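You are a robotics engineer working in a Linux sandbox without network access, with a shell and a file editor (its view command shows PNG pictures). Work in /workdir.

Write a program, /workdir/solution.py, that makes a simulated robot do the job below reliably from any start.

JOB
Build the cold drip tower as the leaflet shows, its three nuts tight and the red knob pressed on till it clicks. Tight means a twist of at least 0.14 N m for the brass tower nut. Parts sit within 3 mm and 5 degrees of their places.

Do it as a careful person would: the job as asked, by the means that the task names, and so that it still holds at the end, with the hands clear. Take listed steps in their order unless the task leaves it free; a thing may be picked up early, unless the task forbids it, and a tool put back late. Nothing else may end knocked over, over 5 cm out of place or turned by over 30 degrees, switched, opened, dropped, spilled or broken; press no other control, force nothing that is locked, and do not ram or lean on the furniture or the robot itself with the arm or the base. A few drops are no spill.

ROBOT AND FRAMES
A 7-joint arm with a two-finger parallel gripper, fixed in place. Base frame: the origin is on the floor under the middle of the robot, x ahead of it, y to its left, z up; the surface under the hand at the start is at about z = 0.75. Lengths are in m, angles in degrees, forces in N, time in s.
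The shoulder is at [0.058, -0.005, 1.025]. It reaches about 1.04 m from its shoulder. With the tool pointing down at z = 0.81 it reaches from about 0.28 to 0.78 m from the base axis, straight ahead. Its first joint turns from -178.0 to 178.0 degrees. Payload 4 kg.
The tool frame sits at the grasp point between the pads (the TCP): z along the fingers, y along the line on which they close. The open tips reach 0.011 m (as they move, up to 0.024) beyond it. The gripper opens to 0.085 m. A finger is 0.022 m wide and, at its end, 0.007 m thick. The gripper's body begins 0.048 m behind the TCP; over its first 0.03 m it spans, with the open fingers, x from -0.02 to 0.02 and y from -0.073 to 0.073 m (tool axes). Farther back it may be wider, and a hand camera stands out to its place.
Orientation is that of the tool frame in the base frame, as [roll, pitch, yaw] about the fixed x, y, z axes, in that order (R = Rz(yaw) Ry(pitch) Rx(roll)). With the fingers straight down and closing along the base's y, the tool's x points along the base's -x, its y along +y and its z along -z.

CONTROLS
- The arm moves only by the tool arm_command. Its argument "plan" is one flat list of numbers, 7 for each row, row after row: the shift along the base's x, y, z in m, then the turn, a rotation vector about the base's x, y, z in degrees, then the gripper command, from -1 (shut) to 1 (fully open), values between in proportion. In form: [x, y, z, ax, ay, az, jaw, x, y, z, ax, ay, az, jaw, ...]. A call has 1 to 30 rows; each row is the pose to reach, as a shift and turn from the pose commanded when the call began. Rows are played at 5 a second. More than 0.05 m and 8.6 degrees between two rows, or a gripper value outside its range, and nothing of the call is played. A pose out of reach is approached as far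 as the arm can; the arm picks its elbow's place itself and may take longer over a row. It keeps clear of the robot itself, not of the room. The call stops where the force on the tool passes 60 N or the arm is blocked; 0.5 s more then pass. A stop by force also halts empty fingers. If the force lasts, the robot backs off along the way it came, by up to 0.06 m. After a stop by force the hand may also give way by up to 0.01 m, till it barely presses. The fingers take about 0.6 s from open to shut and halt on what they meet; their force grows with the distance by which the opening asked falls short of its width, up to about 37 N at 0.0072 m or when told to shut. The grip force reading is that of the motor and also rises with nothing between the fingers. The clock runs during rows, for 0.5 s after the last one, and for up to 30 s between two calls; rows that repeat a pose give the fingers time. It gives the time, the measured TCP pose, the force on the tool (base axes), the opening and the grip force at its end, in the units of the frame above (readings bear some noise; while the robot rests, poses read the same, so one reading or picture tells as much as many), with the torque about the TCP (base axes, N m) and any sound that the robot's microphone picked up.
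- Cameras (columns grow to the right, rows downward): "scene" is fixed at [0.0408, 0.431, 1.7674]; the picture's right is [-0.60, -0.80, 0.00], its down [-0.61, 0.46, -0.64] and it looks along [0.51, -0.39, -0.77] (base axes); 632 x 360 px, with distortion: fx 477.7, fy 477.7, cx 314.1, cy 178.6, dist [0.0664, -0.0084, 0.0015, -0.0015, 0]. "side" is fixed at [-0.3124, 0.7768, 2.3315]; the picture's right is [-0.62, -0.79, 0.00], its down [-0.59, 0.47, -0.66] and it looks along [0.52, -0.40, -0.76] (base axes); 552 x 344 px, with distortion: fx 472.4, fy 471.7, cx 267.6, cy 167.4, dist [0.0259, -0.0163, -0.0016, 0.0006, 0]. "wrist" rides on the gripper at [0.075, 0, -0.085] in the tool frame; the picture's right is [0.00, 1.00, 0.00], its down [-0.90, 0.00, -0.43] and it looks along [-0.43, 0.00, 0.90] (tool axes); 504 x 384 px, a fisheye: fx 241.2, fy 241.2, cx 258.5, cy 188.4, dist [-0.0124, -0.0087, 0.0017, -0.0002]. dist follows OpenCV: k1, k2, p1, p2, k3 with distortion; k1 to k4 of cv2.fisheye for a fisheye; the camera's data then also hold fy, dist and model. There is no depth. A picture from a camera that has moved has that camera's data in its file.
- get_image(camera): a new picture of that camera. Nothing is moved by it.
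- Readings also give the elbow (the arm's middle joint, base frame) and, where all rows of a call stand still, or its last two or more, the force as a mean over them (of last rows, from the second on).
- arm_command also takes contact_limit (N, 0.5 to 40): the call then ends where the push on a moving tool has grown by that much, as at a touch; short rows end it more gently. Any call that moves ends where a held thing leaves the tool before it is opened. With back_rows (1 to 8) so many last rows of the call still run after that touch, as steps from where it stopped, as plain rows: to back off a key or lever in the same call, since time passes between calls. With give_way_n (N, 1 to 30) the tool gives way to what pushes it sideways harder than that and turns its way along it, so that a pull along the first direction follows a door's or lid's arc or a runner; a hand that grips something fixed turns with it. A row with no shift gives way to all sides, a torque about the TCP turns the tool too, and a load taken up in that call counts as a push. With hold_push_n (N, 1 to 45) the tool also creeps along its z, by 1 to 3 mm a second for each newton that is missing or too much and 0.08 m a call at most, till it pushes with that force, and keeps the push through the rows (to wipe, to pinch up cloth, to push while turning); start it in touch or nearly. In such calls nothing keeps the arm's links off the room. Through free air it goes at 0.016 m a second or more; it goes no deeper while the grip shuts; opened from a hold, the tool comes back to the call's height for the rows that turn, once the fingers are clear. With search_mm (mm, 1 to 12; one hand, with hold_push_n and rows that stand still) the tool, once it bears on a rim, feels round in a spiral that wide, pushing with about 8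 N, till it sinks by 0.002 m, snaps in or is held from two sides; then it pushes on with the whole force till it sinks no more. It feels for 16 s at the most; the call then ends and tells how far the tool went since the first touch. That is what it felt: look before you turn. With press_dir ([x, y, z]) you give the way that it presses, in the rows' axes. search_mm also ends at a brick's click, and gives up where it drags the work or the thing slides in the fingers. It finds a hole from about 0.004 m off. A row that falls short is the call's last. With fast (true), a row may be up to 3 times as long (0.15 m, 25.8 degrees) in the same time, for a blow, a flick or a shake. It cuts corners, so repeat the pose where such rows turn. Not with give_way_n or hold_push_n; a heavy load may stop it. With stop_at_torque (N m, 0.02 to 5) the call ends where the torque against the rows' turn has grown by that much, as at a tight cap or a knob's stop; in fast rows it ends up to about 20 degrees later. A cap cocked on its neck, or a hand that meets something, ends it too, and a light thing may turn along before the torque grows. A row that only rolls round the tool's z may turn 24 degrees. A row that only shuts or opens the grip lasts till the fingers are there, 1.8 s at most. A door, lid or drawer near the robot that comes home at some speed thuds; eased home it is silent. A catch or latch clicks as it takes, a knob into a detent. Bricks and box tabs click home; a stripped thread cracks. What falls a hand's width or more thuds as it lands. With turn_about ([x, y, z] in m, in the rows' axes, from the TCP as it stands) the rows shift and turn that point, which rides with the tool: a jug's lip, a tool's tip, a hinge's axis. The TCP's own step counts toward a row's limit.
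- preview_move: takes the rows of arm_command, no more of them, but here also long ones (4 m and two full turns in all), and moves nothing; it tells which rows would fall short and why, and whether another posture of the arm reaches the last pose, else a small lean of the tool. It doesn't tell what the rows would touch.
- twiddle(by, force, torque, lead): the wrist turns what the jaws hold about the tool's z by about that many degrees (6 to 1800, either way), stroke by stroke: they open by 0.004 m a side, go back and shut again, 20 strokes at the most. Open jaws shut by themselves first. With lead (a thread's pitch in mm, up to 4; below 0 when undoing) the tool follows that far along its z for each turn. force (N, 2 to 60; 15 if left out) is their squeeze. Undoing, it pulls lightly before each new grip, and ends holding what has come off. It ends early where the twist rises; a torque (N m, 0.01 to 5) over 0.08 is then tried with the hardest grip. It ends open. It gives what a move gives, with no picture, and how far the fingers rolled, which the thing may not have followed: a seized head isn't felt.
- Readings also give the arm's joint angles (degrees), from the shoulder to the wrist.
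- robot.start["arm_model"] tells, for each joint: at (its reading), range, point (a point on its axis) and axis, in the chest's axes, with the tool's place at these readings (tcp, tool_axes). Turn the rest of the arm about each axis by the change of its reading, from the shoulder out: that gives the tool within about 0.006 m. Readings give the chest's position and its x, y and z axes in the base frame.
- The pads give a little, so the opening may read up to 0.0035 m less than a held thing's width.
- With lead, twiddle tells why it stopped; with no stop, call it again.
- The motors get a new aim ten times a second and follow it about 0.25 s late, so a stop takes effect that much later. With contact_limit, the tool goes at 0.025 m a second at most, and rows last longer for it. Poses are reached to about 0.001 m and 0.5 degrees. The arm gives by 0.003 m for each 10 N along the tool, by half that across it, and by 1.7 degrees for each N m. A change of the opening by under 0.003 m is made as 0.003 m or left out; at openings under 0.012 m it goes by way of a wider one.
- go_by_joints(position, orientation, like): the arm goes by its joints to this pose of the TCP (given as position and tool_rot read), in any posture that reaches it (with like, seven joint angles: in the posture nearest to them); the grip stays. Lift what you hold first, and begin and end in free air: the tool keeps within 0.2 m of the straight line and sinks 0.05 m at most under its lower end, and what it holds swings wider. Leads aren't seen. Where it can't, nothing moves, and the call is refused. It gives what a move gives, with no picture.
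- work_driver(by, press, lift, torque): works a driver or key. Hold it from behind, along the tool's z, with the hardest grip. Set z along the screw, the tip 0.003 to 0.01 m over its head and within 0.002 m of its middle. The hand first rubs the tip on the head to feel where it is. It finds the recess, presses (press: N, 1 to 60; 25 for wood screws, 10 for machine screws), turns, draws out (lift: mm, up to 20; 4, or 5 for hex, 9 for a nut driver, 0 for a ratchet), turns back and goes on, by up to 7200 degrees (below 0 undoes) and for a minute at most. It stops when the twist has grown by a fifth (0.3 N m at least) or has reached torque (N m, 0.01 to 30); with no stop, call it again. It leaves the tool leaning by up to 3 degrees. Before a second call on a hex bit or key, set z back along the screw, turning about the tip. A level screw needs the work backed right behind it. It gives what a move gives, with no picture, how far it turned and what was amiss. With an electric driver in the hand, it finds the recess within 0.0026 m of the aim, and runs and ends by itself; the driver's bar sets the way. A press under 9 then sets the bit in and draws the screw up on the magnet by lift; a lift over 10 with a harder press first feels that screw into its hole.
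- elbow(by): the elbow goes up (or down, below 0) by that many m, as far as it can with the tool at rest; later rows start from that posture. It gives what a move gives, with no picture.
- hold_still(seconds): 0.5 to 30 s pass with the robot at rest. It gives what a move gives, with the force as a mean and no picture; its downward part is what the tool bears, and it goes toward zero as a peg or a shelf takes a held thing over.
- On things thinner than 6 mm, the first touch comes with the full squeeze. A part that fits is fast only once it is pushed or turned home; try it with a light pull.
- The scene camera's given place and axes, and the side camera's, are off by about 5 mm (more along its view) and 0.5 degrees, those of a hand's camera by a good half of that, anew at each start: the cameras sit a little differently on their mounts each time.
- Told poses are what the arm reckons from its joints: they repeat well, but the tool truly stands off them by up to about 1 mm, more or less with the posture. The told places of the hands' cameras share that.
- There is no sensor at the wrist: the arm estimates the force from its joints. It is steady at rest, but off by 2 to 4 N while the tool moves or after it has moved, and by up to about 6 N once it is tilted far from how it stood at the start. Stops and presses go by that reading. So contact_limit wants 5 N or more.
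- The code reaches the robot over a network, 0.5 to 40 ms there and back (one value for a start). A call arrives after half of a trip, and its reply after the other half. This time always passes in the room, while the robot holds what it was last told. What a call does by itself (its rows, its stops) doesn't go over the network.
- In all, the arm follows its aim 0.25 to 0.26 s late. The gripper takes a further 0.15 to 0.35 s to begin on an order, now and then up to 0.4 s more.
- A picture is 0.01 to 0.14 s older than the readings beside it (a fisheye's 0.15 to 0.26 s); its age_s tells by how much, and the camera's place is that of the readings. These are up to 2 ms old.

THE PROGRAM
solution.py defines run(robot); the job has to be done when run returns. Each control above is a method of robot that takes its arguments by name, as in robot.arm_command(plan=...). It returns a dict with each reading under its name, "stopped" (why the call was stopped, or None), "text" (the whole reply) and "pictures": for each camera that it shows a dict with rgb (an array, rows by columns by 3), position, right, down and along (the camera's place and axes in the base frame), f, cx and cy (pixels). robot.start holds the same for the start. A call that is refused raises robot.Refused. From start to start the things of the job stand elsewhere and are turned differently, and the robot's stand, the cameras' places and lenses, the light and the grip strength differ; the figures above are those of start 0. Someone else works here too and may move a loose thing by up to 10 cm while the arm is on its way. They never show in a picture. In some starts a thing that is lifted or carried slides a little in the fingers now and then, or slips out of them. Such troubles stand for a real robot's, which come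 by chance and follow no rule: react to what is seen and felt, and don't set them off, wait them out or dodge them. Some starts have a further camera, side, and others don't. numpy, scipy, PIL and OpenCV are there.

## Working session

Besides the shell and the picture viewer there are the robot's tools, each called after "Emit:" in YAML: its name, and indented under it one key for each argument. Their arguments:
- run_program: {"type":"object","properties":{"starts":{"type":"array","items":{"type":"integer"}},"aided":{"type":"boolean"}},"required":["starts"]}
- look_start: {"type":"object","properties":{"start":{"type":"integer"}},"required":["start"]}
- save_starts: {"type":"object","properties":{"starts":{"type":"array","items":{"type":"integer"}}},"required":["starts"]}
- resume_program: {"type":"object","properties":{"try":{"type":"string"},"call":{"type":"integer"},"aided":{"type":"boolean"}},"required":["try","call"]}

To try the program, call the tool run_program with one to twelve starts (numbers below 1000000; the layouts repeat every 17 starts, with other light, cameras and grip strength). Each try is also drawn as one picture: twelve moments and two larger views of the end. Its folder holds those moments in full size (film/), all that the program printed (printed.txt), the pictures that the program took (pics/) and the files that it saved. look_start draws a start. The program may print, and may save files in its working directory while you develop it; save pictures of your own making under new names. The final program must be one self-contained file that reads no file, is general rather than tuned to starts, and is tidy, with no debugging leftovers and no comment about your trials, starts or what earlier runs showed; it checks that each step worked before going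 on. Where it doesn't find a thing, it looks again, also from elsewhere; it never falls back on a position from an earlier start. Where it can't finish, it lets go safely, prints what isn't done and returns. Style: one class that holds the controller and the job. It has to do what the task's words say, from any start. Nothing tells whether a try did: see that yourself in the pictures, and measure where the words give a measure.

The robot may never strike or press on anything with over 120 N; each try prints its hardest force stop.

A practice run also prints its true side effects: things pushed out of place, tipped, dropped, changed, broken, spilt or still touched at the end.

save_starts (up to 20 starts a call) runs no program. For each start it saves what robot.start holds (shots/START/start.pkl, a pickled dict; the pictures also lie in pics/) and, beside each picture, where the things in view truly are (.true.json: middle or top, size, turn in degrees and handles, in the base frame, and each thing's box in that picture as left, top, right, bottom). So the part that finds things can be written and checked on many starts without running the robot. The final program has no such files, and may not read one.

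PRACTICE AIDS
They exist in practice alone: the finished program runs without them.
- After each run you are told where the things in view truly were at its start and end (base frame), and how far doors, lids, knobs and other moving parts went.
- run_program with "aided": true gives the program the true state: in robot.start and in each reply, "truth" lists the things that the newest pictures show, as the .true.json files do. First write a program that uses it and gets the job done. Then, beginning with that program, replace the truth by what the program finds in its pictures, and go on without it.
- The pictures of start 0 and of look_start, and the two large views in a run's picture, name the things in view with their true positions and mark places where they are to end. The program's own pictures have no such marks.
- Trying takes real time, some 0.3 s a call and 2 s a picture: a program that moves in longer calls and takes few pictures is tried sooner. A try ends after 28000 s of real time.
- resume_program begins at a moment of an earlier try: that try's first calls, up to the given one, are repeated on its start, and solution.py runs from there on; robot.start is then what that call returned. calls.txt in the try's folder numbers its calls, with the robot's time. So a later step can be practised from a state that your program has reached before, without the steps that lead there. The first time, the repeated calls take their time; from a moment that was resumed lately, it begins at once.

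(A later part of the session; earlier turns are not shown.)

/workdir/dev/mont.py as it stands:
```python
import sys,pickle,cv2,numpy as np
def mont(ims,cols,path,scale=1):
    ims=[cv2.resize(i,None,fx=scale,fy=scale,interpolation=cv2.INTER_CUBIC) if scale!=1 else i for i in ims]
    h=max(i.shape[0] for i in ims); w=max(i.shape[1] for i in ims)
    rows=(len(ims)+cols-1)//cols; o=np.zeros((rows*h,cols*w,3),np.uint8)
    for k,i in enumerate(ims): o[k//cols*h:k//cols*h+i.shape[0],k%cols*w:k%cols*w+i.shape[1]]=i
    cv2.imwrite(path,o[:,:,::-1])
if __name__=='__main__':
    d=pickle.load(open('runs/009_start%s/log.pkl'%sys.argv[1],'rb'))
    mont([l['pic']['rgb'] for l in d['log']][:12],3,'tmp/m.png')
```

```bash
cd /workdir && cat src/30_eye.py
```

```text
    # ------------------------------------------------------------------ seeing

    def look(self):
        """A wrist picture with its camera; its mask is 0 on the hand, 1 on its load and 2 elsewhere."""
        self.rest()
        picture = self.robot.get_image(camera="wrist")["pictures"]["wrist"]
        axes = Rotation.from_matrix(np.array([picture[key] for key in ("right", "down", "along")]).T).as_matrix()
        view = remounted(Record(
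            image=cv2.GaussianBlur(np.asarray(picture["rgb"], np.float32), (0, 0), 0.6), R=axes,
            eye=np.array(picture["position"]), f=np.array([picture["f"], picture["fy"]]),
            centre=np.array([picture["cx"], picture["cy"]]), dist=list(picture["dist"])), self.mount)
        view.mask = np.zeros(view.image.shape[:2], np.uint8)
        cv2.circle(view.mask, view.centre.astype(int).tolist(), int(1.02 * view.f[0]), 2, -1)
        for value, spheres in ((1, self.load_shape()), (0, hand_shape(self.width))):
            rays = spheres[:, :3] @ self.R.T + self.p - view.eye
            ahead = rays @ view.R[:, 2] > 0.02
            sizes = spheres[:, 3] / np.linalg.norm(rays, axis=1) * view.f[0] + 3
            for pixel, size in zip(project(view, view.eye + rays)[ahead], sizes[ahead]):
                cv2.circle(view.mask, pixel.round().astype(int).tolist(), int(size), value, -1)
        view.mask[:3] = 0
        view.field = edge_field(view.image, view.mask > 0)
        return view

    def in_sight(self, view, points, pixels, group):
        """Which points of a group are hidden neither by the hand nor by anything opaque."""
        if group[0] is self.held:
            return lookup(view.mask, pixels[None], cv2.INTER_NEAREST)[0] > 0
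        columns = np.vstack([np.zeros((0, 4))] + [
            columns_of(thing) for thing in self.things if not thing.kind.glass and thing is not self.held])
        rays, offsets = (view.eye - points)[:, None], columns[:, :2] - points[:, None, :2]
        below_top = np.minimum((columns[:, 3] - 2.5 * MM - points[:, 2:]) / np.maximum(rays[..., 2], MM), 1)
        nearest = np.minimum(np.maximum((offsets * rays[..., :2]).sum(2) / (span(rays) ** 2 + 1e-9), 0), below_top)
        hidden = (below_top > 0) & (span(offsets - nearest[..., None] * rays[..., :2]) < columns[:, 2] - 1.5 * MM)
        return (lookup(view.mask, pixels[None], cv2.INTER_NEAREST)[0] == 2) & ~hidden.any(1)

    def outline_of(self, group):
        return turned(self.traced, self.held.R) if group[0] is self.held else joint_outline(group)

    def agreement(self, group, views, motions=np.zeros((1, 6))):
        """How well the group's outline, after each motion, runs along edges in the views: 1 at best."""
        outline, total, count = self.outline_of(group), np.zeros(len(motions)), np.zeros(len(motions))
        for view in views:
            points, pixels, _, facing = trace(view, outline, group[0].p[None], np.eye(3)[None])
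            seen = facing[0] & self.in_sight(view, points[0], pixels[0], group) | (np.abs(motions[:, 3:]).max() > 30)
            for batch in np.array_split(np.arange(len(motions)), len(motions) // 100 + 1) if seen.any() else ():
                poses = group[0].p + motions[batch, :3], turn(motions[batch, 3:])
                _, pixels, normals, facing = trace(view, outline[seen], *poses)
                facing &= lookup(view.mask, pixels, cv2.INTER_NEAREST) > (group[0] is not self.held)
                (cos, sin), (u, v) = np.moveaxis(lookup(view.field, pixels), 2, 0), np.moveaxis(normals, 2, 0)
                total[batch] += (facing * (cos * (u * u - v * v) + sin * 2 * u * v)).sum(1)
                count[batch] += facing.sum(1)
        return total / (count + 6)

    def search(self, group, views, *ranges):
        """Moves the group to the best place on a grid; each range is a largest motion and a number of steps."""
        shares = np.array(list(itertools.product(*[np.arange(-steps, steps + 1) / steps for _, steps in ranges])))
        motions = shares @ np.array([motion for motion, _ in ranges])
        merit = self.agreement(group, views, motions) - 0.02 * np.linalg.norm(shares, axis=1)
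        displace(group, motions[merit.argmax()])

    def fit(self, groups, views, freedom, reaches=(2.5, 1.5, 1.25), calibrate=False):
        """Moves each group till its outline lies on the edges in the views; can also move the camera's mount.

        The rows of freedom are the motions that a group may have, each as large as is likely."""
        n, trials = len(freedom), np.vstack([np.zeros(6), freedom / 100])
        moved = np.zeros(n * len(groups) + 6)
        for reach in reaches:
            slopes, gaps, weights = [np.zeros((0, len(moved)))], [[]], [[]]
            for (i, group), view in itertools.product(enumerate(groups), views):
                poses = group[0].p + trials[:, :3], turn(trials[:, 3:])
                points, pixels, normals, facing = trace(view, self.outline_of(group), *poses)
                seen = facing[0] & self.in_sight(view, points[0], pixels[0], group)
                if not seen.any():
                    continue
                points, pixels, normals = points[0, seen], pixels[:, seen], normals[0, seen]
                slope = np.zeros((len(points), len(moved)))
                slope[:, n * i:n * i + n] = 100 * ((pixels[1:] - pixels[0]) * normals).sum(2).T
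                for k, change in enumerate(MOUNT_DOUBT / 100 if calibrate else ()):
                    slope[:, k - 6] = 100 * ((project(remounted(view, change), points) - pixels[0]) * normals).sum(1)
                gap, weight = nearest_edges(view, pixels[0], normals, reach)
                slopes.append(slope), gaps.append(gap), weights.append(weight)
            J, gap, weight, step = np.vstack(slopes), np.hstack(gaps), np.hstack(weights), 0 * moved
            for _ in range(6):
                trusted = J.T * weight / (1 + ((gap - J @ step) / (0.3 * reach)) ** 2)
                step = np.linalg.solve(trusted @ J + np.eye(len(moved)), trusted @ gap - moved)
            moved += step
            for i, group in enumerate(groups):
                displace(group, step[n * i:n * i + n] @ freedom)
            if calibrate:
                self.mount = self.mount + step[-6:] @ MOUNT_DOUBT
                views[:] = [remounted(view, step[-6:] @ MOUNT_DOUBT) for view in views]

    def from_above(self, views, z):
        """Each view redrawn on the map at this height: the map's window, the picture, and where it is valid."""
        for view in views:
            column, row = ((view.eye - MAP[0, 0])[:2] / CELL).astype(int)
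            half = int(1.35 * (view.eye[2] - z) / CELL)
            window = np.s_[max(row - half, 0):row + half, max(column - half, 0):column + half]
            pixels = project(view, MAP[window] + UP * z)
            mask = cv2.erode(lookup(view.mask, pixels, cv2.INTER_NEAREST), np.ones((3, 3)))
            slant = span(MAP[window] - view.eye) / (view.eye[2] - z)
            yield window, lookup(view.image, pixels), np.float32((mask == 2) * np.clip(1.4 - slant, 0, 1))

    def ring_map(self, kind, views, levels):
        """For each cell of the map, how well the kind's circles would run along edges if it stood there."""
        total = 0
        for radius, height in kind.rings:
            z = round((kind.stands_at + height) / (3 * MM)) * 3 * MM
            if z not in levels:
                sums = np.zeros((*MAP.shape[:2], 3), np.float32)
                for window, image, weight in self.from_above(views, z):
                    sums[window] += np.dstack([edge_field(image, weight > 0) * weight[..., None], weight])
                levels[z] = sums[..., :2] / (sums[..., 2:] + 0.3)
            y, x = np.mgrid[-45:46, -45:46]
            band, angle = np.exp(-((np.hypot(x, y) - radius / CELL) / 0.8) ** 2), 2 * np.arctan2(y, x)
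            for k, wave in enumerate((np.cos(angle), np.sin(angle))):
                total = total + cv2.filter2D(levels[z][..., k], -1, band * wave / band.sum())
        return total / len(kind.rings)

    def tint(self, thing, views):
        """Brightness, redness and yellowness of a thing's face, as logarithms against the table round it."""
        face = thing.p + thing.kind.face[:, :3] @ thing.R.T
        around = at_height(thing.p, TABLE) + (thing.kind.radius + 0.012) * level(np.arange(0, 360, 10))
        tints = []
        for view in views:
            shades = []
            for points in (face, around):
                pixels = project(view, points)
                seen = self.in_sight(view, points, pixels, [thing])
                if seen.mean() > 0.5:
                    shades.append(np.median(np.log(lookup(view.image, pixels[None])[0, seen] + 12) @ OPPONENTS, 0))
            if len(shades) == 2 and span(thing.p - view.eye) < view.eye[2] - TABLE:
                tints.append(shades[0] - shades[1])
        without_glare = sorted(tints, key=lambda tint: tint[0])[:len(tints) // 2 + 1]
        return np.median(without_glare, 0) if tints else np.zeros(3)

    def map_table(self, views):
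        """Finds the bare table by its colour, and from it the top's extent and the room that the arm has."""
        layers = [(window, np.log(cv2.blur(image, (3, 3)) + 12) @ np.float32([[-1, 1], [2, -1], [-1, 0]]), weight)
                  for window, image, weight in self.from_above(views, TABLE)]
        near_base = span(MAP - self.base.p) < 0.25
        usual = np.median(np.vstack([hues[near_base[window] & (weight > 0.3)] for window, hues, weight in layers]), 0)
        votes = np.zeros(MAP.shape[:2])
        for window, hues, weight in layers:
            green, red = np.moveaxis(hues - usual, 2, 0)
            votes[window] += weight * np.where((green > -0.1) & (red < 0.22), 1, -0.6)
        self.bare = cv2.medianBlur(np.uint8(votes > 0), 5)
        self.paint(self.bare, self.columns(), 0.012)
        outlines, _ = cv2.findContours(cv2.morphologyEx(self.bare, cv2.MORPH_OPEN, np.ones((7, 7))), cv2.RETR_EXTERNAL,
                                       cv2.CHAIN_APPROX_SIMPLE)
        top = cv2.drawContours(0 * self.bare, [max(outlines, key=cv2.contourArea)], 0, 1, -1)
        self.top = cv2.morphologyEx(top, cv2.MORPH_CLOSE, cv2.getStructuringElement(cv2.MORPH_ELLIPSE, (61, 61)))
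        ways, distances = level(np.arange(0, 360, 0.25)), np.arange(0.2, 1.3, CELL)
        on_top = lookup(self.top, cell_of(self.shoulder + ways[:, None] * distances[:, None]), cv2.INTER_NEAREST) > 0
        beyond = np.maximum.accumulate(on_top, 1) & ~on_top & (distances > ARM_ROOM)
        ends = np.where(beyond.any(1), distances[beyond.argmax(1)], ARM_ROOM)
        room = cv2.fillPoly(0 * top, [cell_of(self.shoulder + ways * ends[:, None]).round().astype(np.int32)], 1)
        self.room = cv2.distanceTransform(room, cv2.DIST_L2, 5) * CELL

    @staticmethod
    def paint(cells, columns, margin, value=1):
        for x, y, radius, _ in columns:
            cv2.circle(cells, cell_of(np.array([x, y])).round().astype(int).tolist(), int((radius + margin) / CELL), value, -1)

    def merit(self, thing, views):
        """How much a thing looks like its kind, by its edges and its tint."""
        off = 0 if thing.kind.tint is None else np.abs(self.tint(thing, views) - thing.kind.tint) - thing.kind.tint_spread
        return self.agreement([thing], views)[0] - 1.5 * np.maximum(off, 0).sum()

    def fitted(self, part, spot, views):
        """A part of this kind, fitted to the nearest views of a spot on the table."""
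        thing = Record(kind=part, p=at_height(spot, part.stands_at), R=np.eye(3), placed=False)
        near = sorted(views, key=lambda view: span(view.eye - spot))[:8]
        if part.three_armed:
            self.search([thing], near, ([0, 0, 0, 0, 0, 60], 60))
        self.fit([[thing]], near, ON_TABLE)
        thing.merit = self.merit(thing, near) - 0.2 * sum(
            decoy.kind is part and span(decoy.p - thing.p) < 0.015 for decoy in self.decoys)
        return thing

    def find(self, parts, views, levels):
        """Adds as many parts of these kinds as are missing and show, from the places where their rings stand out."""
        found = []
        for part in filter(self.missing, parts):
            likely = self.ring_map(part, views, levels) * (1 if part is BASE else self.top)
            self.paint(likely, self.columns(), 0.7 * part.solids[0, 2], -1)
            for _ in range(part.count + 3 + len(parts)):
                spot = MAP[np.unravel_index(likely.argmax(), likely.shape)]
                self.paint(likely, [(*spot[:2], 0, 0)], max(part.radius, 0.02), -1)
                found.append(self.fitted(part, spot, views))
        for thing in sorted(found, key=lambda thing: -thing.merit):
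            columns = self.columns()
            apart = np.all(span(columns[:, :2] - thing.p[:2]) > columns[:, 2] + 0.5 * thing.kind.solids[0, 2])
            if apart and thing.merit > thing.kind.least_merit and self.missing(thing.kind):
                self.things.append(thing)

    def align(self, group, views, reach=5 * MM):
        """Fits a group that stands within this reach of where it was; tells how well it fits."""
        steps = 5 if reach <= 5 * MM else int(reach / 1.5 / MM)
        ranges = [([reach, 0, 0, 0, 0, 0], steps), ([0, reach, 0, 0, 0, 0], steps)]
        self.search(group, views, *ranges, *[([0, 0, 0, 0, 0, 0.6 * reach / MM], steps // 2)] * group[0].kind.three_armed)
        self.fit([group], views, ON_TABLE)
        return self.agreement(group, views)[0]

    def note_grip(self):
        self.grip = Record(p=(self.p - self.held.p) @ self.held.R, R=self.held.R.T @ self.R, cost=0)

    def trace_load(self, view):
        """Notes the edges of the part that has just been gripped, exactly where they show."""
        part = self.held
        outline = turned(part.kind.outline, part.R)
        points, pixels, normals, facing = (v[0] for v in trace(view, outline, part.p[None], np.eye(3)[None]))
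        gap, weight = nearest_edges(view, pixels, normals, 1.5)
        side = 0.1 * MM * unit(np.cross(outline[:, 3:6], points - view.eye))
        points = points + side * (gap / ((project(view, points + side) - pixels) * normals).sum(1))[:, None]
        clear = facing & (weight > 0.3) & self.in_sight(view, points, pixels, [part])
        self.traced = np.hstack([(points - part.p) @ part.R, part.kind.outline[:, 3:6], 0 * outline[:, 6:]])[clear]

    def find_in_hand(self, view):
        """Measures how the held part sits in the fingers, where it may have slid or turned."""
        part, (x, y, z) = self.held, self.R.T
        pads = self.p + z * (tip_reach(self.width) - part.kind.grip_depth / 2)

        def swing(axis, degrees):
            return np.r_[np.cross(axis * np.radians(degrees), part.p - pads), axis * degrees]

        across, down = np.r_[np.cross(y, part.R[:, 2]) * MM, 0, 0, 0], np.r_[-part.R[:, 2] * MM, 0, 0, 0]
        slips = np.array(list(itertools.product(np.arange(-1, 13, 0.5), range(-8, 9) if part.kind.three_armed else [0])))
        motions = slips @ [down, swing(UP, 1)]
        merit = self.agreement([part], [view], motions)
        if merit.max() > merit[np.abs(slips).max(1) <= 1].max() + 0.065:
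            displace([part], motions[merit.argmax()])
        freedom = [0.3 * across, 0.5 * down, np.r_[0.2 * MM * y, 0, 0, 0], swing(y, 0.5)]
        freedom += [swing(UP, 1), swing(x, 0.3)] * part.kind.three_armed
        self.fit([[part]], [view], np.array(freedom))
        self.note_grip()
```

```bash
cd /workdir && cat src/35_survey.py src/40_plan.py
```

```text
    # ------------------------------------------------------------------ finding the parts

    def loose(self, part):
        return [thing for thing in self.things if thing.kind is part and not thing.placed]

    def tower(self):
        return [thing for thing in self.things if thing.placed]

    def tour(self, poses):
        """Views from those of these poses (place, heading, lean) that the arm can take, higher up if need be."""
        views = []
        for p, heading, lean in poses:
            q, usable = self.inverse(p + np.outer([0, 0.05, 0.1], UP), aim(np.full(3, heading), lean))
            usable &= self.clearance(q, self.load_shape(), self.columns()) > 0.03
            if usable.any():
                self.travel(q[usable.argmax()])
                views.append(self.look())
        return views

    def arc(self, distance, headings, lean):
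        return self.tour([(at_height(self.shoulder + distance * level(heading), 1.08), heading, lean) for heading in headings])

    def missing(self, part):
        return part.count - sum(thing.kind is part for thing in self.things)

    def find_tower(self, views):
        """Finds the base, near its last place or anywhere else; whatever has been built on it goes with it."""
        others, tower, self.things = self.things, self.tower(), []
        self.find([BASE], views, {})
        found, self.things = self.things, others
        if not tower:
            if not found:
                raise RuntimeError("the base is not to be seen")
            self.things = tower = found
            self.base, self.base.placed = found[0], True
        best = -1, None, None
        for guess in [Record(**vars(self.base)), *found]:
            self.put_tower(guess.p, guess.R)
            near = sorted(views, key=lambda view: span(view.eye - guess.p))[:3]
            best = max(best, (self.align(tower, near, 10 * MM), self.base.p, self.base.R), key=lambda entry: entry[0])
        self.put_tower(*best[1:])
        if best[0] < LEAST_MERIT / 2:
            raise RuntimeError("the tower is not to be seen")

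    def put_tower(self, p, R):
        displace(self.tower(), np.r_[p - self.base.p, 0, 0, wrap(bearing(R[:, 0]) - bearing(self.base.R[:, 0]), 120)])

    def views_of_tower(self):
        heading = bearing(self.base.p - self.shoulder)
        over = at_height(self.base.p - 0.12 * level(heading), self.tower_top() + 0.07)
        return self.tour([(over + side * level(heading + 90), heading, 10) for side in (-0.1, 0, 0.1)])

    def find_rack(self, views):
        """Finds the rack by its six pillars, and by the needle at one of its ends."""
        spots = np.array([thing.p for thing in self.loose(PILLAR)])
        if len(spots) < PILLAR.count or span(spots - spots.mean(0)).max() > 0.065:
            raise RuntimeError("the rack is not to be seen")
        middle = spots.mean(0)
        ends = middle + np.outer([NEEDLE_SPOT, -NEEDLE_SPOT], np.linalg.svd(spots - middle)[2][0])
        needle = max((self.fitted(NEEDLE, end, views) for end in ends), key=lambda thing: thing.merit)
        self.rack = Record(kind=RACK, p=at_height(middle, TABLE), R=turn(UP * bearing(needle.p - middle)), placed=False)

    def survey(self):
        """Looks over the whole table, from other places each time, and finds all that is not in the tower yet."""
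        offset, lean = (0, 12, -10, 6, -14)[self.surveys % 5], (25, 15, 30)[self.surveys % 3]
        self.surveys += 1
        self.set_jaws(FULL_WIDTH)
        views, levels, fresh = self.arc(0.37, np.arange(-105, 76, 30) + offset, lean), {}, not self.calibrated
        self.find_tower(views)
        self.fit([self.tower()], views, ON_TABLE, (6, 4, 3, 2, 1.5), calibrate=fresh)
        self.map_table(views)
        views += self.arc(0.51, bearing(self.base.p - self.shoulder) + np.arange(60, -61, -20) + offset, lean)
        self.things = self.tower()
        self.fit([self.tower()], views, ON_TABLE, (6, 4, 3, 2, 1.5), calibrate=fresh)
        self.map_table(views)
        self.find([PILLAR], views, levels)
        if not self.rack:
            self.find_rack(views)
            ahead = bearing(self.rack.p - self.shoulder)
            views += self.tour([(at_height(self.rack.p, 0.91), ahead + side, 0) for side in (-110, 0, 110)])
        if self.missing(NEEDLE):
            needle = self.fitted(NEEDLE, self.rack.p + NEEDLE_SPOT * self.rack.R[:, 0], views)
            self.things += [needle] * bool(needle.merit > NEEDLE.least_merit)
        self.things.append(self.rack)
        for parts in LOOKALIKES:
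            self.find(parts, views, levels)
        apart = [[thing] for thing in self.things if not thing.placed and thing is not self.rack]
        self.fit([self.tower(), *apart], views, ON_TABLE, (3, 2, 1.5, 1.25), calibrate=fresh)
        self.map_table(views)
        self.calibrated = True

    # ------------------------------------------------------------------ choosing grips and places

    def tower_top(self):
        return max(columns_of(thing)[:, 3].max() for thing in self.tower())

    def seat_of(self, task):
        """Where the task's part is to end as the tower stands now, and how high over that it clears the tower."""
        support = [thing for thing in self.tower() if thing.kind is task.on][-1]
        p = support.p if task.rod is None else self.base.p + self.base.R @ self.rods[task.rod]
        return Record(p=at_height(p, task.seat), R=self.base.R, entry=task.entry, rise=self.tower_top() + 0.012 - task.seat,
                      support=support, around=[support] if task.kind is FILTER else [])

    @staticmethod
    def spot_for(part, p, R):
        """A place for a part on the table or in the rack, like those of seat_of."""
        peg = 0.028 if part.stands_at > TABLE else 0
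        return Record(p=at_height(p, part.stands_at), R=R, entry=part.stands_at + peg, support=None, around=[],
                      rise=0.055 if peg else part.height - part.grip_height + 0.04)

    def stations(self, part, place, grips, spare, columns):
        """For each grip, the best turn of the hand about a part at this place, for a way straight down to it."""
        turns = place.R @ turn(np.outer(part.turns, UP))
        p = np.vstack([place.p + turns @ grip.p for grip in grips])
        R = np.vstack([turns @ grip.R for grip in grips])
        low, usable = self.inverse(p, R)
        high, agility = low, self.agility(low)
        for height in np.linspace(0, place.rise, int(place.rise / 0.06) + 2)[1:]:
            high, good = self.inverse(p + UP * height, R, high)
            usable, agility = usable & good, np.minimum(agility, self.agility(high))
        gap = np.where(usable & (agility > 0.7 * LEAST_AGILITY), 0.012, -1.0)
        for width in (min(part.width + spare, FULL_WIDTH), part.width):
            free = gap > -0.005
            if free.any():
                gap[free] = np.minimum(gap[free], self.clearance(low[free], hand_shape(width), columns, True))
        merit, free, liked = gap.copy(), gap > LEAST_GAP, 0
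        if spare == PICK_SPARE and free.any():
            blind = self.clearance(low[free], SIGHT_LINE, columns) < 0
            merit[free] -= 0.8 * blind * (gap[free] - LEAST_GAP)
            liked = (0, 0, 45, -45)[self.surveys % 4]
        sideways = np.abs(wrap(bearing(R[:, :, 1]) + 90 - bearing(p - self.shoulder) - liked))
        merit -= 0.02 * MM * sideways + 0.2 * np.maximum(1.6 * LEAST_AGILITY - agility, 0)
        best = merit.reshape(len(grips), -1).argmax(1) + len(turns) * np.arange(len(grips))
        return [Record(p=p[i], R=R[i], q=high[i], rise=place.rise, gap=gap[i], merit=merit[i], grip=grip)
                for i, grip in zip(best, grips)]

    def choose(self, things, grips, goal):
        """The thing and the hand's station over it that leave most room both there and at the goal, or None."""
        part, choices = things[0].kind, []
        ends = self.stations(part, goal, grips, PLACE_SPARE, self.columns(goal.around + things * (len(things) == 1)))
        ends = [end for end in ends if end.gap > LEAST_GAP]
        for thing in things if ends else ():
            starts = self.stations(part, self.spot_for(part, thing.p, thing.R), [end.grip for end in ends], PICK_SPARE,
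                                   self.columns([thing]))
            choices += [(min(start.merit, end.merit) + 0.2 * (start.merit + end.merit) - end.grip.cost, thing, start)
                        for start, end in zip(starts, ends) if start.gap > LEAST_GAP]
        return max(choices, key=lambda choice: choice[0])[1:] if choices else None

    def space(self, columns):
        """For each cell of the map, how far the table is bare around it."""
        bare = self.bare & self.top
        self.paint(bare, columns, 0, 0)
        return cv2.distanceTransform(bare, cv2.DIST_L2, 5) * CELL

    def free_spot(self, thing, keep_clear):
        """A place for a part where the table is bare and the hand has room all round."""
        columns = self.columns([thing])
        columns[:, 2] += 0.25 * (columns[:, 3] - TABLE)
        merit = np.minimum(self.space([*columns, *keep_clear]) - thing.kind.radius, 0.06)
        merit -= 0.4 * np.maximum(np.abs(span(MAP - self.shoulder) - 0.5) - 0.08, 0) + 0.01 * span(MAP - thing.p)
        spot = MAP[np.unravel_index(merit.argmax(), merit.shape)]
        swung = turn(UP * (bearing(spot - self.shoulder) - bearing(thing.p - self.shoulder)))
        return self.spot_for(thing.kind, spot, swung @ thing.R)

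    def way_left(self, space):
        """For each cell of the map, how far the base would have to go from there to stand near enough."""
        free = np.uint8(space > BASE.radius + 0.02)
        reached, left = free * (span(MAP - self.shoulder) < BASE_DISTANCE), np.zeros(free.shape, np.float32)
        for _ in range(40):
            left += 5 * CELL * (1 - reached)
            reached = cv2.dilate(reached, cv2.getStructuringElement(cv2.MORPH_ELLIPSE, (11, 11))) & free
        return left

    def hauls(self):
        """Straight drags by one of its rods that bring the base nearer, the best first."""
        space, found = self.space(columns_of(self.rack)), []
        left, lengths = self.way_left(space), np.arange(0.02, 0.25, 0.005)
        for rod, veer in itertools.product(bearing(self.base.R[:, 0]) + THIRDS, range(-60, 61, 10)):
            path = self.base.p + np.outer(lengths, level(rod + veer))
            width = BASE.radius + 0.008 + 0.3 * lengths * abs(np.sin(np.radians(veer)))
            blocked = np.maximum.accumulate(lookup(space, cell_of(path)[None])[0] < width)
            cost = lengths + 5 * lookup(left, cell_of(path)[None])[0] + 2 * blocked
            lane = np.c_[path[:, :2], width, 0 * width][:cost.argmin() + 1]
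            in_way = [thing for thing in self.things if thing.kind in ON_THE_TABLE and any(
                np.any(span(lane - column) < lane[:, 2] + column[2]) for column in columns_of(thing))]
            if cost.min() < 2:
                found.append(Record(rod=self.base.p + ROD_CIRCLE * level(rod), shift=path[cost.argmin()] - self.base.p,
                                    in_way=in_way, lane=lane + [0, 0, 0.04, 0],
                                    cost=cost.min() + 0.05 * len(in_way) + 0.5 * MM * abs(veer)))
        return sorted(found, key=lambda haul: haul.cost)

    def station_for_haul(self, haul):
        """Where to grip the rod so that the hand is free all the way, while the base swings in behind it."""
        others, own = self.columns([self.base, *haul.in_way]), columns_of(self.base)
        own = own[span(own - [*haul.rod[:2], 0, 0]) > MM]
        columns = [others - [*haul.shift[:2] * share, 0, 0] for share in np.linspace(0, 1, 6)]
        for angle in np.linspace(0, wrap(bearing(haul.shift) - bearing(haul.rod - self.base.p)), 4):
            columns.append(np.c_[(own[:, :2] - haul.rod[:2]) @ turn(UP * angle)[:2, :2].T + haul.rod[:2], own[:, 2:]])
        grips, R = grips_for(ROD, (60, 68, 55)), turn(UP * bearing(haul.shift))
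        starts = self.stations(ROD, Record(p=haul.rod, R=R, rise=0.23), grips, ROD_SPARE, np.vstack(columns))
        ends = self.stations(ROD, Record(p=haul.rod + haul.shift, R=R, rise=0.23), grips, ROD_SPARE, [])
        for start, end in zip(starts, ends):
            start.gap, start.merit = min(start.gap, end.gap), min(start.merit, end.merit)
        return max(starts, key=lambda station: station.merit - station.grip.cost)
```

```bash
cd /workdir && cat src/50_job.py
```

```text
    # ------------------------------------------------------------------ handling parts

    def pick(self, thing, station):
        """Takes a part, after looking from close by that it is still there."""
        part, grip = thing.kind, station.grip
        thing.home = self.spot_for(part, thing.p, thing.R)
        thing.R = station.R @ grip.R.T
        self.set_jaws(part.width + PICK_SPARE)
        self.travel(station.q)
        self.move(station.p + UP * station.rise, station.R)
        if self.align([thing], [self.look()]) < CLOSE_MERIT:
            self.decoys.append(thing)
            raise RuntimeError("the %s is not where it was seen" % part.name)
        p, R = thing.p + thing.R @ grip.p, thing.R @ grip.R
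        self.move(p + UP * (station.rise - 0.01), R)
        self.ease_to(p + UP * 4 * MM)
        if self.align([thing], [self.look()]) < LEAST_MERIT:
            raise RuntimeError("the %s is not between the fingers" % part.name)
        self.move(thing.p + thing.R @ grip.p, thing.R @ grip.R)
        self.set_jaws(0)
        if abs(self.width - part.width) > 4.5 * MM:
            raise RuntimeError("the fingers did not close on the %s" % part.name)
        view = self.look()
        self.fit([[thing]], [view], ON_TABLE / [2, 2, 1, 1, 1, 1])
        thing.home.p, self.held = thing.p, thing
        self.note_grip()
        self.trace_load(view)
        if not self.shift(UP * station.rise):
            raise RuntimeError("the %s could not be lifted" % part.name)

    def ease_to(self, p):
        """Goes to a place that should be free, slowly enough to stop at a touch."""
        if not any(self.move(p, step=5 * MM, contact_limit=10) for _ in range(2)):
            raise RuntimeError("the hand met something on its way")

    def line_up(self, goal, height):
        """Brings the held part upright over the goal, with its foot at this height."""
        part = self.held
        R = turn(np.degrees(np.cross(part.R[:, 2], UP))) @ part.R
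        if part.kind.three_armed:
            R = turn(UP * wrap(bearing(goal.R[:, 0]) - bearing(R[:, 0]), 120)) @ R
        if not self.move(at_height(goal.p, height) + R @ self.grip.p, R @ self.grip.R):
            raise RuntimeError("the %s could not be lined up" % part.kind.name)

    def carry(self, goal):
        """Takes the held part to where it hangs over the goal."""
        part = self.held.kind
        station = self.stations(part, goal, [self.grip], PLACE_SPARE, self.columns(goal.around))[0]
        if station.gap < -MM:
            raise RuntimeError("the %s sits badly in the fingers" % part.name)
        self.travel(station.q)
        self.line_up(goal, goal.p[2] + goal.rise)

    def descend(self, goal, line, lowest):
        """Lowers the held part along an upright line till it touches or is this low; slowly where a touch is likely."""
        part, rows = self.held, []
        z = part.p[2]
        while z > lowest and len(rows) < 30:
            likely = z < goal.p[2] + 0.012 or abs(z - goal.entry) < 0.008 or goal.rise < 0.05
            z -= 2 * MM if likely else 5 * MM
            rows.append([*at_height(line, max(z, lowest)) - part.p, 0, 0, 0])
        if rows:
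            self.play(rows, contact_limit=7)

    def bear_down(self, radius=0.0, **options):
        """Pushes the held part down lightly, going once round a circle of this radius."""
        circuit = [np.r_[radius * level(angle), 0, 0, 0] for angle in range(0, 361, 60)] if radius else []
        self.play(circuit + [np.zeros(6)] * 4, hold_push_n=8, press_dir=[0, 0, -1], **options)
        self.check_hold()

    def coax(self, goal, slack):
        """Tries to get a part on that bears short of its place, gentlest means first; tells whether it sank."""
        start = self.p[2]
        self.bear_down()
        if self.p[2] > start - 1.5 * MM:
            self.find_in_hand(self.look())
            if self.held.p[2] < goal.p[2] + 2 * MM or goal.entry == goal.p[2]:
                return False
            self.bear_down(1.5 * MM)
        for _ in range(2):
            if self.p[2] > start - 1.5 * MM and self.held.p[2] > goal.p[2] + slack:
                self.bear_down(search_mm=4)
        return self.p[2] < start - 1.5 * MM

    def sink(self, goal):
        """Lowers the held part to its place by touch; tells whether it got there."""
        part, line = self.held, goal.p
        slack = np.clip((goal.entry - goal.p[2]) / 2, 2 * MM, 6 * MM)
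        self.descend(goal, line, goal.entry + 5 * MM)
        while part.p[2] > goal.p[2] + 1.5 * MM:
            before = part.p[2]
            self.descend(goal, line, goal.p[2] - 4 * MM)
            self.check_hold()
            if part.p[2] > max(before - 1.5 * MM, goal.p[2] + 1.5 * MM):
                if not self.coax(goal, slack):
                    return part.p[2] < goal.p[2] + slack or goal.entry == goal.p[2]
                line = part.p + (goal.p - part.p) * min(1, 1.2 * MM / (span(goal.p - part.p) + 1e-9))
        return True

    def check_hold(self):
        if self.width < self.held.kind.width - 5 * MM:
            raise RuntimeError("the %s has left the fingers" % self.held.kind.name)

    def let_go(self, goal):
        """Opens the fingers a little and draws them up and clear."""
        part, self.held = self.held, None
        part.p, part.R = goal.p, turn(np.degrees(np.cross(part.R[:, 2], UP))) @ part.R
        self.set_jaws(part.kind.width + PLACE_SPARE + MM)
        clear = max(goal.p[2] + goal.rise, part.p[2] + part.kind.height + 0.02)
        if not self.shift(UP * (clear + tip_reach(self.width) + 0.005 - self.p[2]), step=0.015):
            raise RuntimeError("the hand could not leave the %s" % part.kind.name)
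        return part

    def put_down(self, spot):
        self.carry(spot)
        self.find_in_hand(self.look())
        self.line_up(spot, spot.p[2] + spot.rise - 4 * MM)
        if not self.sink(spot):
            raise RuntimeError("the %s could not be put down" % self.held.kind.name)
        thing = self.let_go(spot)
        if self.align([thing], [self.look()]) < LEAST_MERIT:
            raise RuntimeError("the %s does not stand where it was put" % thing.kind.name)

    def restage(self, thing, keep_clear=()):
        """Moves a part to a free spot of the table that is within easy reach."""
        spot = self.free_spot(thing, keep_clear)
        choice = self.choose([thing], grips_for(thing.kind, (0, 15, 30, 45)), spot)
        if not choice:
            raise RuntimeError("the hand cannot get at the %s" % thing.kind.name)
        self.pick(*choice)
        self.put_down(spot)

    # ------------------------------------------------------------------ the job

    def rod_distances(self):
        return span(self.base.p + ROD_CIRCLE * level(THIRDS) @ self.base.R.T - self.shoulder)

    def draw_base_in(self):
        """Drags the base by a rod till the hand can stand upright over each of its rods."""
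        for _ in range(4):
            if self.rod_distances().max() < FARTHEST_ROD:
                self.rods = ROD_CIRCLE * level(THIRDS[np.argsort(-self.rod_distances())])
                return
            haul = next((haul for haul in self.hauls() if self.station_for_haul(haul).gap > 4 * MM), None)
            if not haul:
                break
            for thing in haul.in_way:
                self.restage(thing, haul.lane)
            self.drag(haul, self.station_for_haul(haul))
        raise RuntimeError("the base stands too far off")

    def drag(self, haul, station):
        """Drags the base by a rod, and looks where it ended."""
        self.set_jaws(ROD.width + ROD_SPARE)
        self.travel(station.q)
        self.move(station.p + UP * station.rise, station.R)
        if self.agreement([self.base], [self.look()])[0] < LEAST_MERIT / 2:
            raise RuntimeError("the base is no longer where it was seen")
        self.ease_to(station.p)
        self.set_jaws(0)
        if self.width < ROD.width / 3:
            raise RuntimeError("the fingers did not close on the rod")
        try:
            self.shift(haul.shift, step=5 * MM, contact_limit=40)
        finally:
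            way = at_height(self.p - station.p, 0)
            veer = wrap(bearing(haul.shift) - bearing(haul.rod - self.base.p))
            swing = turn(UP * veer * (1 - np.exp(-span(way) / 0.12)))
            self.put_tower(haul.rod + way + swing @ (self.base.p - haul.rod), swing @ self.base.R)
        self.set_jaws(ROD.width + ROD_SPARE)
        self.shift(UP * station.rise, step=0.015)
        self.find_tower(self.views_of_tower())

    def fetch(self, task):
        """Takes a part for this step in a grip that suits its place in the tower."""
        grips = grips_for(task.kind, task.leans, task.offsets)
        for _ in range(3):
            things = self.loose(task.kind)
            if not things:
                raise RuntimeError("no %s is to be seen" % task.kind.name)
            choice = self.choose(things, grips, self.seat_of(task))
            if choice:
                return self.pick(*choice)
            if task.kind not in ON_THE_TABLE:
                break
            self.restage(min(things, key=lambda thing: span(thing.p - self.shoulder)))
        raise RuntimeError("there is no grip that gets the %s to its place" % task.kind.name)

    def look_down_on(self, spot):
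        """A view of the tower from above, with nothing of the hand before it."""
        heading = bearing(spot - self.shoulder)
        views = self.tour([(at_height(spot - 0.06 * level(heading), self.tower_top() + 0.06), heading, 0)])
        return views[0] if views else self.look()

    def sight_tower(self, view, support):
        """Follows the tower, and the part in it that matters now, as far as they show past the hand's load."""
        if self.agreement(self.tower(), [view])[0] < LEAST_MERIT / 2:
            raise RuntimeError("the tower is no longer where it was seen")
        self.fit([self.tower()], [view], ON_TABLE / 6, (1.5, 1.25))
        self.fit([[support]], [view], ON_TABLE / 12, (1.25,))

    def install(self, task):
        """Sets the held part into the tower."""
        self.carry(self.seat_of(task))
        for _ in range(3):
            view = self.look()
            self.sight_tower(view, self.seat_of(task).support)
            self.find_in_hand(view)
            goal, self.sounds = self.seat_of(task), ""
            self.line_up(goal, goal.p[2] + goal.rise - 3 * MM)
            if self.sink(goal):
                break
            if not self.shift(UP * (goal.p[2] + goal.rise - self.held.p[2]), step=5 * MM, contact_limit=18):
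                raise RuntimeError("the %s is stuck" % task.kind.name)
        else:
            raise RuntimeError("the %s does not go into its place" % task.kind.name)
        if task.kind is NUT:
            self.tighten()
            goal.p[2] = NUT_HOME
        if task.kind is KNOB:
            self.press_on()
            goal.p[2] = KNOB_HOME
        self.held.placed = True
        self.inspect(self.let_go(goal))

    def inspect(self, part):
        """Looks that a part sits in its place, and notes how the tower stands now."""
        views = [self.look_down_on(self.base.p)]
        if self.align(self.tower(), views, 10 * MM) < 1.6 * LEAST_MERIT or self.align([part], views, 2 * MM) < LEAST_MERIT:
            views = self.views_of_tower()
            self.find_tower(views)
            if self.align([part], views, 2 * MM) < LEAST_MERIT / 2:
                part.placed = False
                raise RuntimeError("the %s is not in its place" % part.kind.name)

    def tighten(self):
        for _ in range(6):
            self.take(self.robot.twiddle(by=1800, force=20, torque=NUT_TORQUE, lead=NUT_PITCH))
            if self.now["stopped"]:
                break
        self.jaw = 2 * self.width / FULL_WIDTH - 1
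        if "torque asked for" not in (self.now["stopped"] or ""):
            raise RuntimeError("the nut did not get tight")

    def press_on(self):
        for force in (15, 25, 35, 45):
            if not self.sounds:
                self.play([np.zeros(6)] * 10, hold_push_n=force, press_dir=[0, 0, -1])
        if not self.sounds:
            raise RuntimeError("the knob did not click")

    def rise_clear(self):
        """Lifts the hand and its load straight up over what stands right by it."""
        spheres, columns = self.load_shape(), self.columns()
        lowest = (self.p[2] + spheres[:, :3] @ self.R[2] - spheres[:, 3]).min()
        beside = span(columns[:, :2] - self.p[:2]) < columns[:, 2] + 0.05
        self.shift(UP * max(columns[beside, 3].max(initial=TABLE) + 0.015 - lowest, 0), step=0.012)

    def recover(self):
        """Frees the hand after a mishap and looks over the table again."""
        self.rest()
        if self.held and self.width < self.held.kind.width - 5 * MM:
            self.held = None
        if not self.held and self.jaw < -0.99:
            self.set_jaws(self.width + PLACE_SPARE)
        self.rise_clear()
        if self.held:
            self.put_down(self.held.home)
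        self.survey()

    def next_job(self):
        """Does the next thing that is to be done."""
        if not self.calibrated:
            self.survey()
        elif self.rods is None:
            self.draw_base_in()
        else:
            task = STEPS[len(self.tower()) - 1]
            self.fetch(task)
            self.install(task)

    def work(self):
        """Goes through the leaflet; after a mishap it looks again and tries anew."""
        mishaps = 0
        while len(self.tower()) <= len(STEPS) and mishaps < 6:
            try:
                if mishaps:
                    self.recover()
                self.next_job()
                mishaps = 0
            except RuntimeError as mishap:
                print("Mishap:", mishap)
                mishaps += 1
        if mishaps:
            print("Not done:", ", ".join(task.kind.name for task in STEPS[max(len(self.tower()) - 1, 0):]))
        self.shift(UP * 0.03)


def run(robot):
    TowerBuilder(robot).work()
```

```bash
cd /workdir && cat dev/devtail.py dev/v.py dev/odd.py dev/ed.py build.sh; ls runs | tail -20; ls dev
```

```text
import pickle, time, traceback
FULL = False
np.set_printoptions(suppress=True, linewidth=200, precision=1)
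NAMES = {'tower base': BASE, 'wooden pillar': PILLAR, 'ring shelf': SHELF, 'banded carafe': CARAFE, 'carafe funnel': FUNNEL, 'amber grounds glass': AMBER,
         'steel filter': FILTER, 'spreader dish': DISH, 'blue water glass': BLUE, 'valve needle': NEEDLE, 'wooden lid': LID}


class Spy:
    def __init__(s, robot): s.r = robot; s.start = robot.start; s.Refused = robot.Refused; s.last = None; s.n = 0
    def __getattr__(s, name):
        def call(**k):
            s.last = getattr(s.r, name)(**k); s.n += 1; return s.last
        return call


class Dev(TowerBuilder):
    def __init__(s, robot):
        super().__init__(Spy(robot)); s.file = open('log.pks', 'wb'); s.out = open('dev.txt', 'w'); s.looks = 0; s.tag = ''; s.t0 = time.time(); s.truth = []; s.known = set(robot.start)
    def say(s, *a): print("%4.0f" % s.now["clock"], *[str(x).replace("the force on the tool changed by as much as was asked; the commanded pose now lies on the row's line, as far along as the tool got", "TOUCH") for x in a], file=s.out, flush=True)
    def take(s, reply):
        super().take(reply)
        extra = [l for l in reply['text'].split('\n') if l.split(':')[0] not in s.known and not l.startswith(("joints allow", "strokes", "mean force"))]
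        extra = [l for l in extra if not l.startswith('stops so far')]
        if 'heard' in reply['text']: extra.append(repr(reply.get('heard')))
        if extra: s.say('      >', ' | '.join(extra).replace('; the commanded pose is now the measured one', '')[:260], 'foot' if s.held else 'tcp', (s.held.p if s.held else s.p) * 1e3, 'F', s.force, 'w%.1f' % (s.width * 1e3))
    def state(s):
        return [(t.kind.name, t.p.copy(), t.R.copy(), t.placed, t is s.held) for t in s.things]
    def look(s):
        v = super().look(); r = s.robot.last; s.truth = r.get('truth') or []; s.looks += 1
        pickle.dump(dict(n=s.looks, tag=s.tag, q=s.now['joint angles'], position=s.now['position'], tool_rot=s.now['tool_rot'], opening=s.now['opening'], pic=r['pictures']['wrist'],
                         truth=s.truth, things=s.state(), mount=s.mount.copy(), grip=s.grip and (s.grip.p, s.grip.R), traced=s.traced, clock=s.now['clock']), s.file); s.file.flush()
        s.view = v; return v
    def true(s, t):
        c = [x for x in s.truth if NAMES.get(x['name']) is t.kind]
        if not c: return ''
        mid = t.p + t.R @ ([.0155, 0, .006] if t.kind is SHELF else [0, 0, t.kind.height / 2])
        x = min(c, key=lambda x: np.linalg.norm(x['centre'] - mid)); e = x['centre'] - mid
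        if t.kind is SHELF: e = x['centre'] - .0155 * level(x['yaw'] + 90.) - t.p - t.R[:, 2] * .006
        return 'TRUE-EST %s tilt %s%s' % (e * 1e3, x['tilt'], ' yaw %.1f' % wrap(x['yaw'] + 90 - bearing(t.R[:, 0]), 120) if t.kind.three_armed else '')
    def align(s, group, views, reach=5 * MM):
        p, R = group[0].p, group[0].R; a = super().align(group, views, reach); t = group[0]
        s.say('   #%d confirm' % s.looks, t.kind.name, len(group), 'agree %.2f' % a, 'moved', (t.p - p)[:2] * 1e3, '%.1f' % turn_between(R, t.R)[2], s.true(t)); return a
    def bear_down(s, radius=0.0, **k):
        p = s.p; super().bear_down(radius, **k); s.say('      BEAR', radius * 1e3, 'search' if k else '', (s.p - p) * 1e3, 'foot %.1f' % (s.held.p[2] * 1e3), 'F', s.force)
    def sight_tower(s, view, support):
        p = support.p; super().sight_tower(view, support)
        s.say('   #%d sight agree %.2f' % (s.looks, s.agreement(s.tower(), [view])[0]), support.kind.name, 'agree %.2f' % s.agreement([support], [view])[0], 'moved', (support.p - p)[:2] * 1e3, 'off base', (support.p - s.base.p)[:2] * 1e3, s.true(support))
    def find_in_hand(s, view):
        t = s.held; p, R = t.p, t.R; a = s.agreement([t], [view])[0]; super().find_in_hand(view)
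        s.say('      in hand agree %.2f>%.2f' % (a, s.agreement([t], [view])[0]), 'moved', (t.p - p) * 1e3, 'turn(tool)', turn_between(R, t.R) @ s.R, 'w%.1f' % (s.width * 1e3), s.true(t))
    def survey(s):
        s.tag = 'survey'; s.say('SURVEY from #%d' % (s.looks + 1)); super().survey()
        s.say('   mount', np.round(s.mount * [1e3, 1e3, 1e3, 10, 10, 10], 1), 'base %.3f' % span(s.base.p - s.shoulder), ' '.join('%s %.2f' % (t.kind.name[:4], t.merit) for t in s.things if not t.placed and t is not s.rack))
    def pick(s, thing, station):
        s.tag = 'pick'; s.say('PICK', thing.kind.name, thing.p[:2] * 1e3, 'lean %.0f gap %.1f' % (np.degrees(np.arctan2(station.R[2, 0], -station.R[2, 2])), station.gap * 1e3), np.degrees(station.q).round(), 'real %.0f call %d' % (time.time() - s.t0, s.robot.n))
        super().pick(thing, station); s.tag = 'held'; s.say('      gripped', s.true(thing.home and Record(kind=thing.kind, p=thing.home.p, R=thing.R)), 'traced', len(s.traced), 'grip-plan', (s.grip.p - station.grip.p) * 1e3)
        s.tag = 'lifted'; v = s.look(); s.tag = 'held'; s.say('      #%d lifted agree %.2f' % (s.looks, s.agreement([thing], [v])[0]), s.true(thing))
    def inspect(s, part):
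        s.tag = 'inspect'; super().inspect(part)
    def descend(s, goal, line, lowest):
        super().descend(goal, line, lowest)
        if not s.now['stopped']: s.say('      down to', (s.held.p - goal.p) * 1e3)
    def tighten(s):
        if FULL: super().tighten()
    def sink(s, goal):
        ok = super().sink(goal); s.say('   sink', ok, 'off', (s.held.p - goal.p) * 1e3, 'F', s.force); return ok
    def let_go(s, goal):
        s.tag = 'after'; return super().let_go(goal)
    def drag(s, haul, station):
        s.tag = 'drag'; s.say('DRAG', haul.shift * 1e3, 'gap %.1f' % (station.gap * 1e3), 'off %.0f' % wrap(bearing(station.R[:, 1]) - bearing(haul.shift), 180), np.degrees(station.q).round()); super().drag(haul, station)
    def go_by_joints(s, q):
        q0 = s.q; ok = super().go_by_joints(q); s.say('      by joints', ok, np.degrees(q - q0).round()); return ok
    def next_job(s):
        try: super().next_job()
        except RuntimeError as e: s.say('MISHAP', e); raise
    def recover(s):
        try: super().recover()
        except RuntimeError as e: s.say('MISHAP in recovery', e); raise


def run(robot):
    d = Dev(robot)
    try: d.work()
    except Exception: d.say(traceback.format_exc()); print(traceback.format_exc()[-600:])
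    d.say('END real %.0f' % (time.time() - d.t0))
import sys,pickle,glob,os,time
sys.path.insert(0,'/workdir/dev')
from mont import mont
exec(compile(''.join(open(f).read() for f in sorted(glob.glob('/workdir/src/*.py'))).replace('"name": name,','"name": name, "pieces": outline,'),'src','exec'))
np.set_printoptions(suppress=True,linewidth=200,precision=2)
M0=np.r_[np.array([2.29,1.63,-9.11])*1e-3,[-.24,-.06,-.08]]
START=pickle.load(open('/workdir/shots/0/start.pkl','rb'))
class Fake:
    start=START
    def hold_still(s,**k): return s.now
    def get_image(s,**k): return {'pictures':{'wrist':s.pic}}
def builder(m=np.zeros(6)):
    b=TowerBuilder(Fake()); b.mount=np.array(m); return b
def see(b,l):
    b.robot.now={'position':l['position'],'tool_rot':l['tool_rot'],'opening':l['opening'],'joint angles':l['q']}; b.robot.pic=l['pic']; v=TowerBuilder.look(b); v.tag=l['tag']; v.rgb=l['pic']['rgb']; return v
def L(r):
    d=pickle.load(open('/workdir/runs/%s/log.pkl'%r,'rb')); return d['log'] if isinstance(d,dict) else d
SETS=['009_start%d'%i for i in range(9)]+['021_start%d'%i for i in (0,17,9,10,11,12,13,14,15,16)]
NAMES={'tower base':BASE,'wooden pillar':PILLAR,'ring shelf':SHELF,'banded carafe':CARAFE,'carafe funnel':FUNNEL,'amber grounds glass':AMBER,'steel filter':FILTER,'spreader dish':DISH,'blue water glass':BLUE,'valve needle':NEEDLE,'wooden lid':LID}
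def truth(tr):
    out=[]
    for t in tr:
        if t['name'] not in NAMES: continue
        k=NAMES[t['name']]; p=np.array([*t['centre'][:2],t['foot_top_z'][0]]); yaw=t['yaw']+90
        if k is SHELF: p=p-.0155*level(yaw)
        out.append(Record(kind=k,p=p,R=turn(UP*yaw),placed=k is BASE))
    return out
def truth0(r):
    import json
    n=int(r.split('start')[1])%17
    d=json.load(open(glob.glob('/workdir/shots/%d/pics/*scene.true.json'%n)[0])); 
    return truth(d if isinstance(d,list) else d['things'])
def draw(b,v,things,s=3,col=(255,0,255)):
    im=cv2.resize(v.rgb,None,fx=s,fy=s,interpolation=cv2.INTER_CUBIC)
    for t in things:
        P,uv,n,f=trace(v,joint_outline([t]),t.p[None],np.eye(3)[None]); ok=f[0]&b.in_sight(v,P[0],uv[0],[t])
        for x in uv[0][ok]: cv2.circle(im,tuple(int(round(c)) for c in (x+.5)*s-.5),1,col,-1)
    return im
def zoom(b,v,t,size=330,things=None,margin=1.25):
    c=t.p+t.R[:,2]*t.kind.height*.6; uv=project(v,c); r=max(t.kind.radius,t.kind.height*.45)*margin/np.linalg.norm(c-v.eye)*241
    s=size/(2*r); A=np.array([[s,0,size/2-s*uv[0]],[0,s,size/2-s*uv[1]]]); im=cv2.warpAffine(v.rgb,A,(size,size),flags=cv2.INTER_CUBIC)
    for t in things or [t]:
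        P,uv,n,f=trace(v,joint_outline([t]),t.p[None],np.eye(3)[None]); ok=f[0]&b.in_sight(v,P[0],uv[0],[t])
        for x in uv[0][ok]@A[:,:2].T+A[:,2]: cv2.circle(im,tuple(int(round(c)) for c in x),1,(255,0,255),-1)
    return im
KN={k.name:k for k in [BASE,PILLAR,NEEDLE,RACK,*ON_THE_TABLE]}
def P(r):
    out={}; f=open('/workdir/runs/%s/log.pks'%r,'rb')
    try:
        while True: l=pickle.load(f); out[l['n']]=l
    except Exception: return out
def at(l,mount=None,state=None):
    """builder + view as they were at this logged look"""
    b=builder(l['mount'] if mount is None else mount); b.things=[Record(kind=KN[n],p=p.copy(),R=R.copy(),placed=pl) for n,p,R,pl,h in (state or l)['things']]
    for t,x in zip(b.things,(state or l)['things']):
        if x[4]: b.held=t; b.grip=Record(p=l['grip'][0],R=l['grip'][1],cost=0); b.traced=l.get('traced')
        if t.kind is BASE: b.base=t
        if t.kind is RACK: b.rack=t
    return b,see(b,l)
"""prints only the remarkable lines of dev.txt"""
import sys,re
for r in sys.argv[1:]:
    print('=====',r); head=None
    for l in open('/workdir/runs/%s/dev.txt'%r):
        l=l.rstrip(); odd=False
        if ' PICK ' in l: head=l[:48]; continue
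        if any(k in l for k in('MISHAP','SURVEY','DRAG','Traceback','Error','END','heard','sink False','BEAR','reach','limit','blocked','NOTE','twist')): odd=True
        m=re.search(r'TRUE-EST \[([^\]]*)\] tilt (\d+)',l)
        if m and (max(abs(float(x)) for x in m[1].split())>2 or int(m[2])>1): odd=True
        m=re.search(r'agree (-?[\d.]+)',l)
        if m and float(m[1])<.35: odd=True
        m=re.search(r'sink True off \[([^\]]*)\]',l)
        if m and max(abs(float(x)) for x in m[1].split())>2.5: odd=True
        if odd:
            if head: print(head); head=None
            print(re.sub(' +',' ',l).replace('the tool went since the first touch','went').replace('it sank and bears again, or is held from two sides','SANK').replace('TRUE-EST','T-E').replace('the commanded pose is now the measured one','')[:170])
def sub(f,a,b,n=1):
    s=open(f).read(); assert s.count(a)>=1,(f,a); open(f,'w').write(s.replace(a,b) if n==0 else s.replace(a,b,n))
def between(f,a,b,new):
    s=open(f).read(); i=s.index(a); j=s.index(b,i) if b else len(s); open(f,'w').write(s[:i]+new+s[j:])
#!/bin/sh
# ./build.sh -> final program; ./build.sh dev -> with logging subclass
cd /workdir && cat src/*.py > solution.py && [ -n "$1" ] && cat dev/devtail.py >> solution.py
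python3 -c "import ast;ast.parse(open('/workdir/solution.py').read())" && wc -l /workdir/solution.py
021_start16
021_start17
021_start9
022_start1
022_start8
023_start18
023_start19
023_start20
023_start22
023_start24
023_start29
024_start21
024_start23
024_start25
024_start26
024_start27
024_start31
024_start34
024_start36
024_start46
__pycache__
ba.py
cam.py
crop.py
devtail.py
ed.py
hand.py
ikchk.py
kin.py
lib.py
mont.py
odd.py
ortho.py
rz.py
t1.py
t10.py
t11.py
t12.py
t13.py
t14.py
t15.py
t16.py
t17.py
t18.py
t19.py
t2.py
t20.py
t21.py
t22.py
t3.py
t4.py
t5.py
t6.py
t7.py
t8.py
t9.py
top.py
v.py
```

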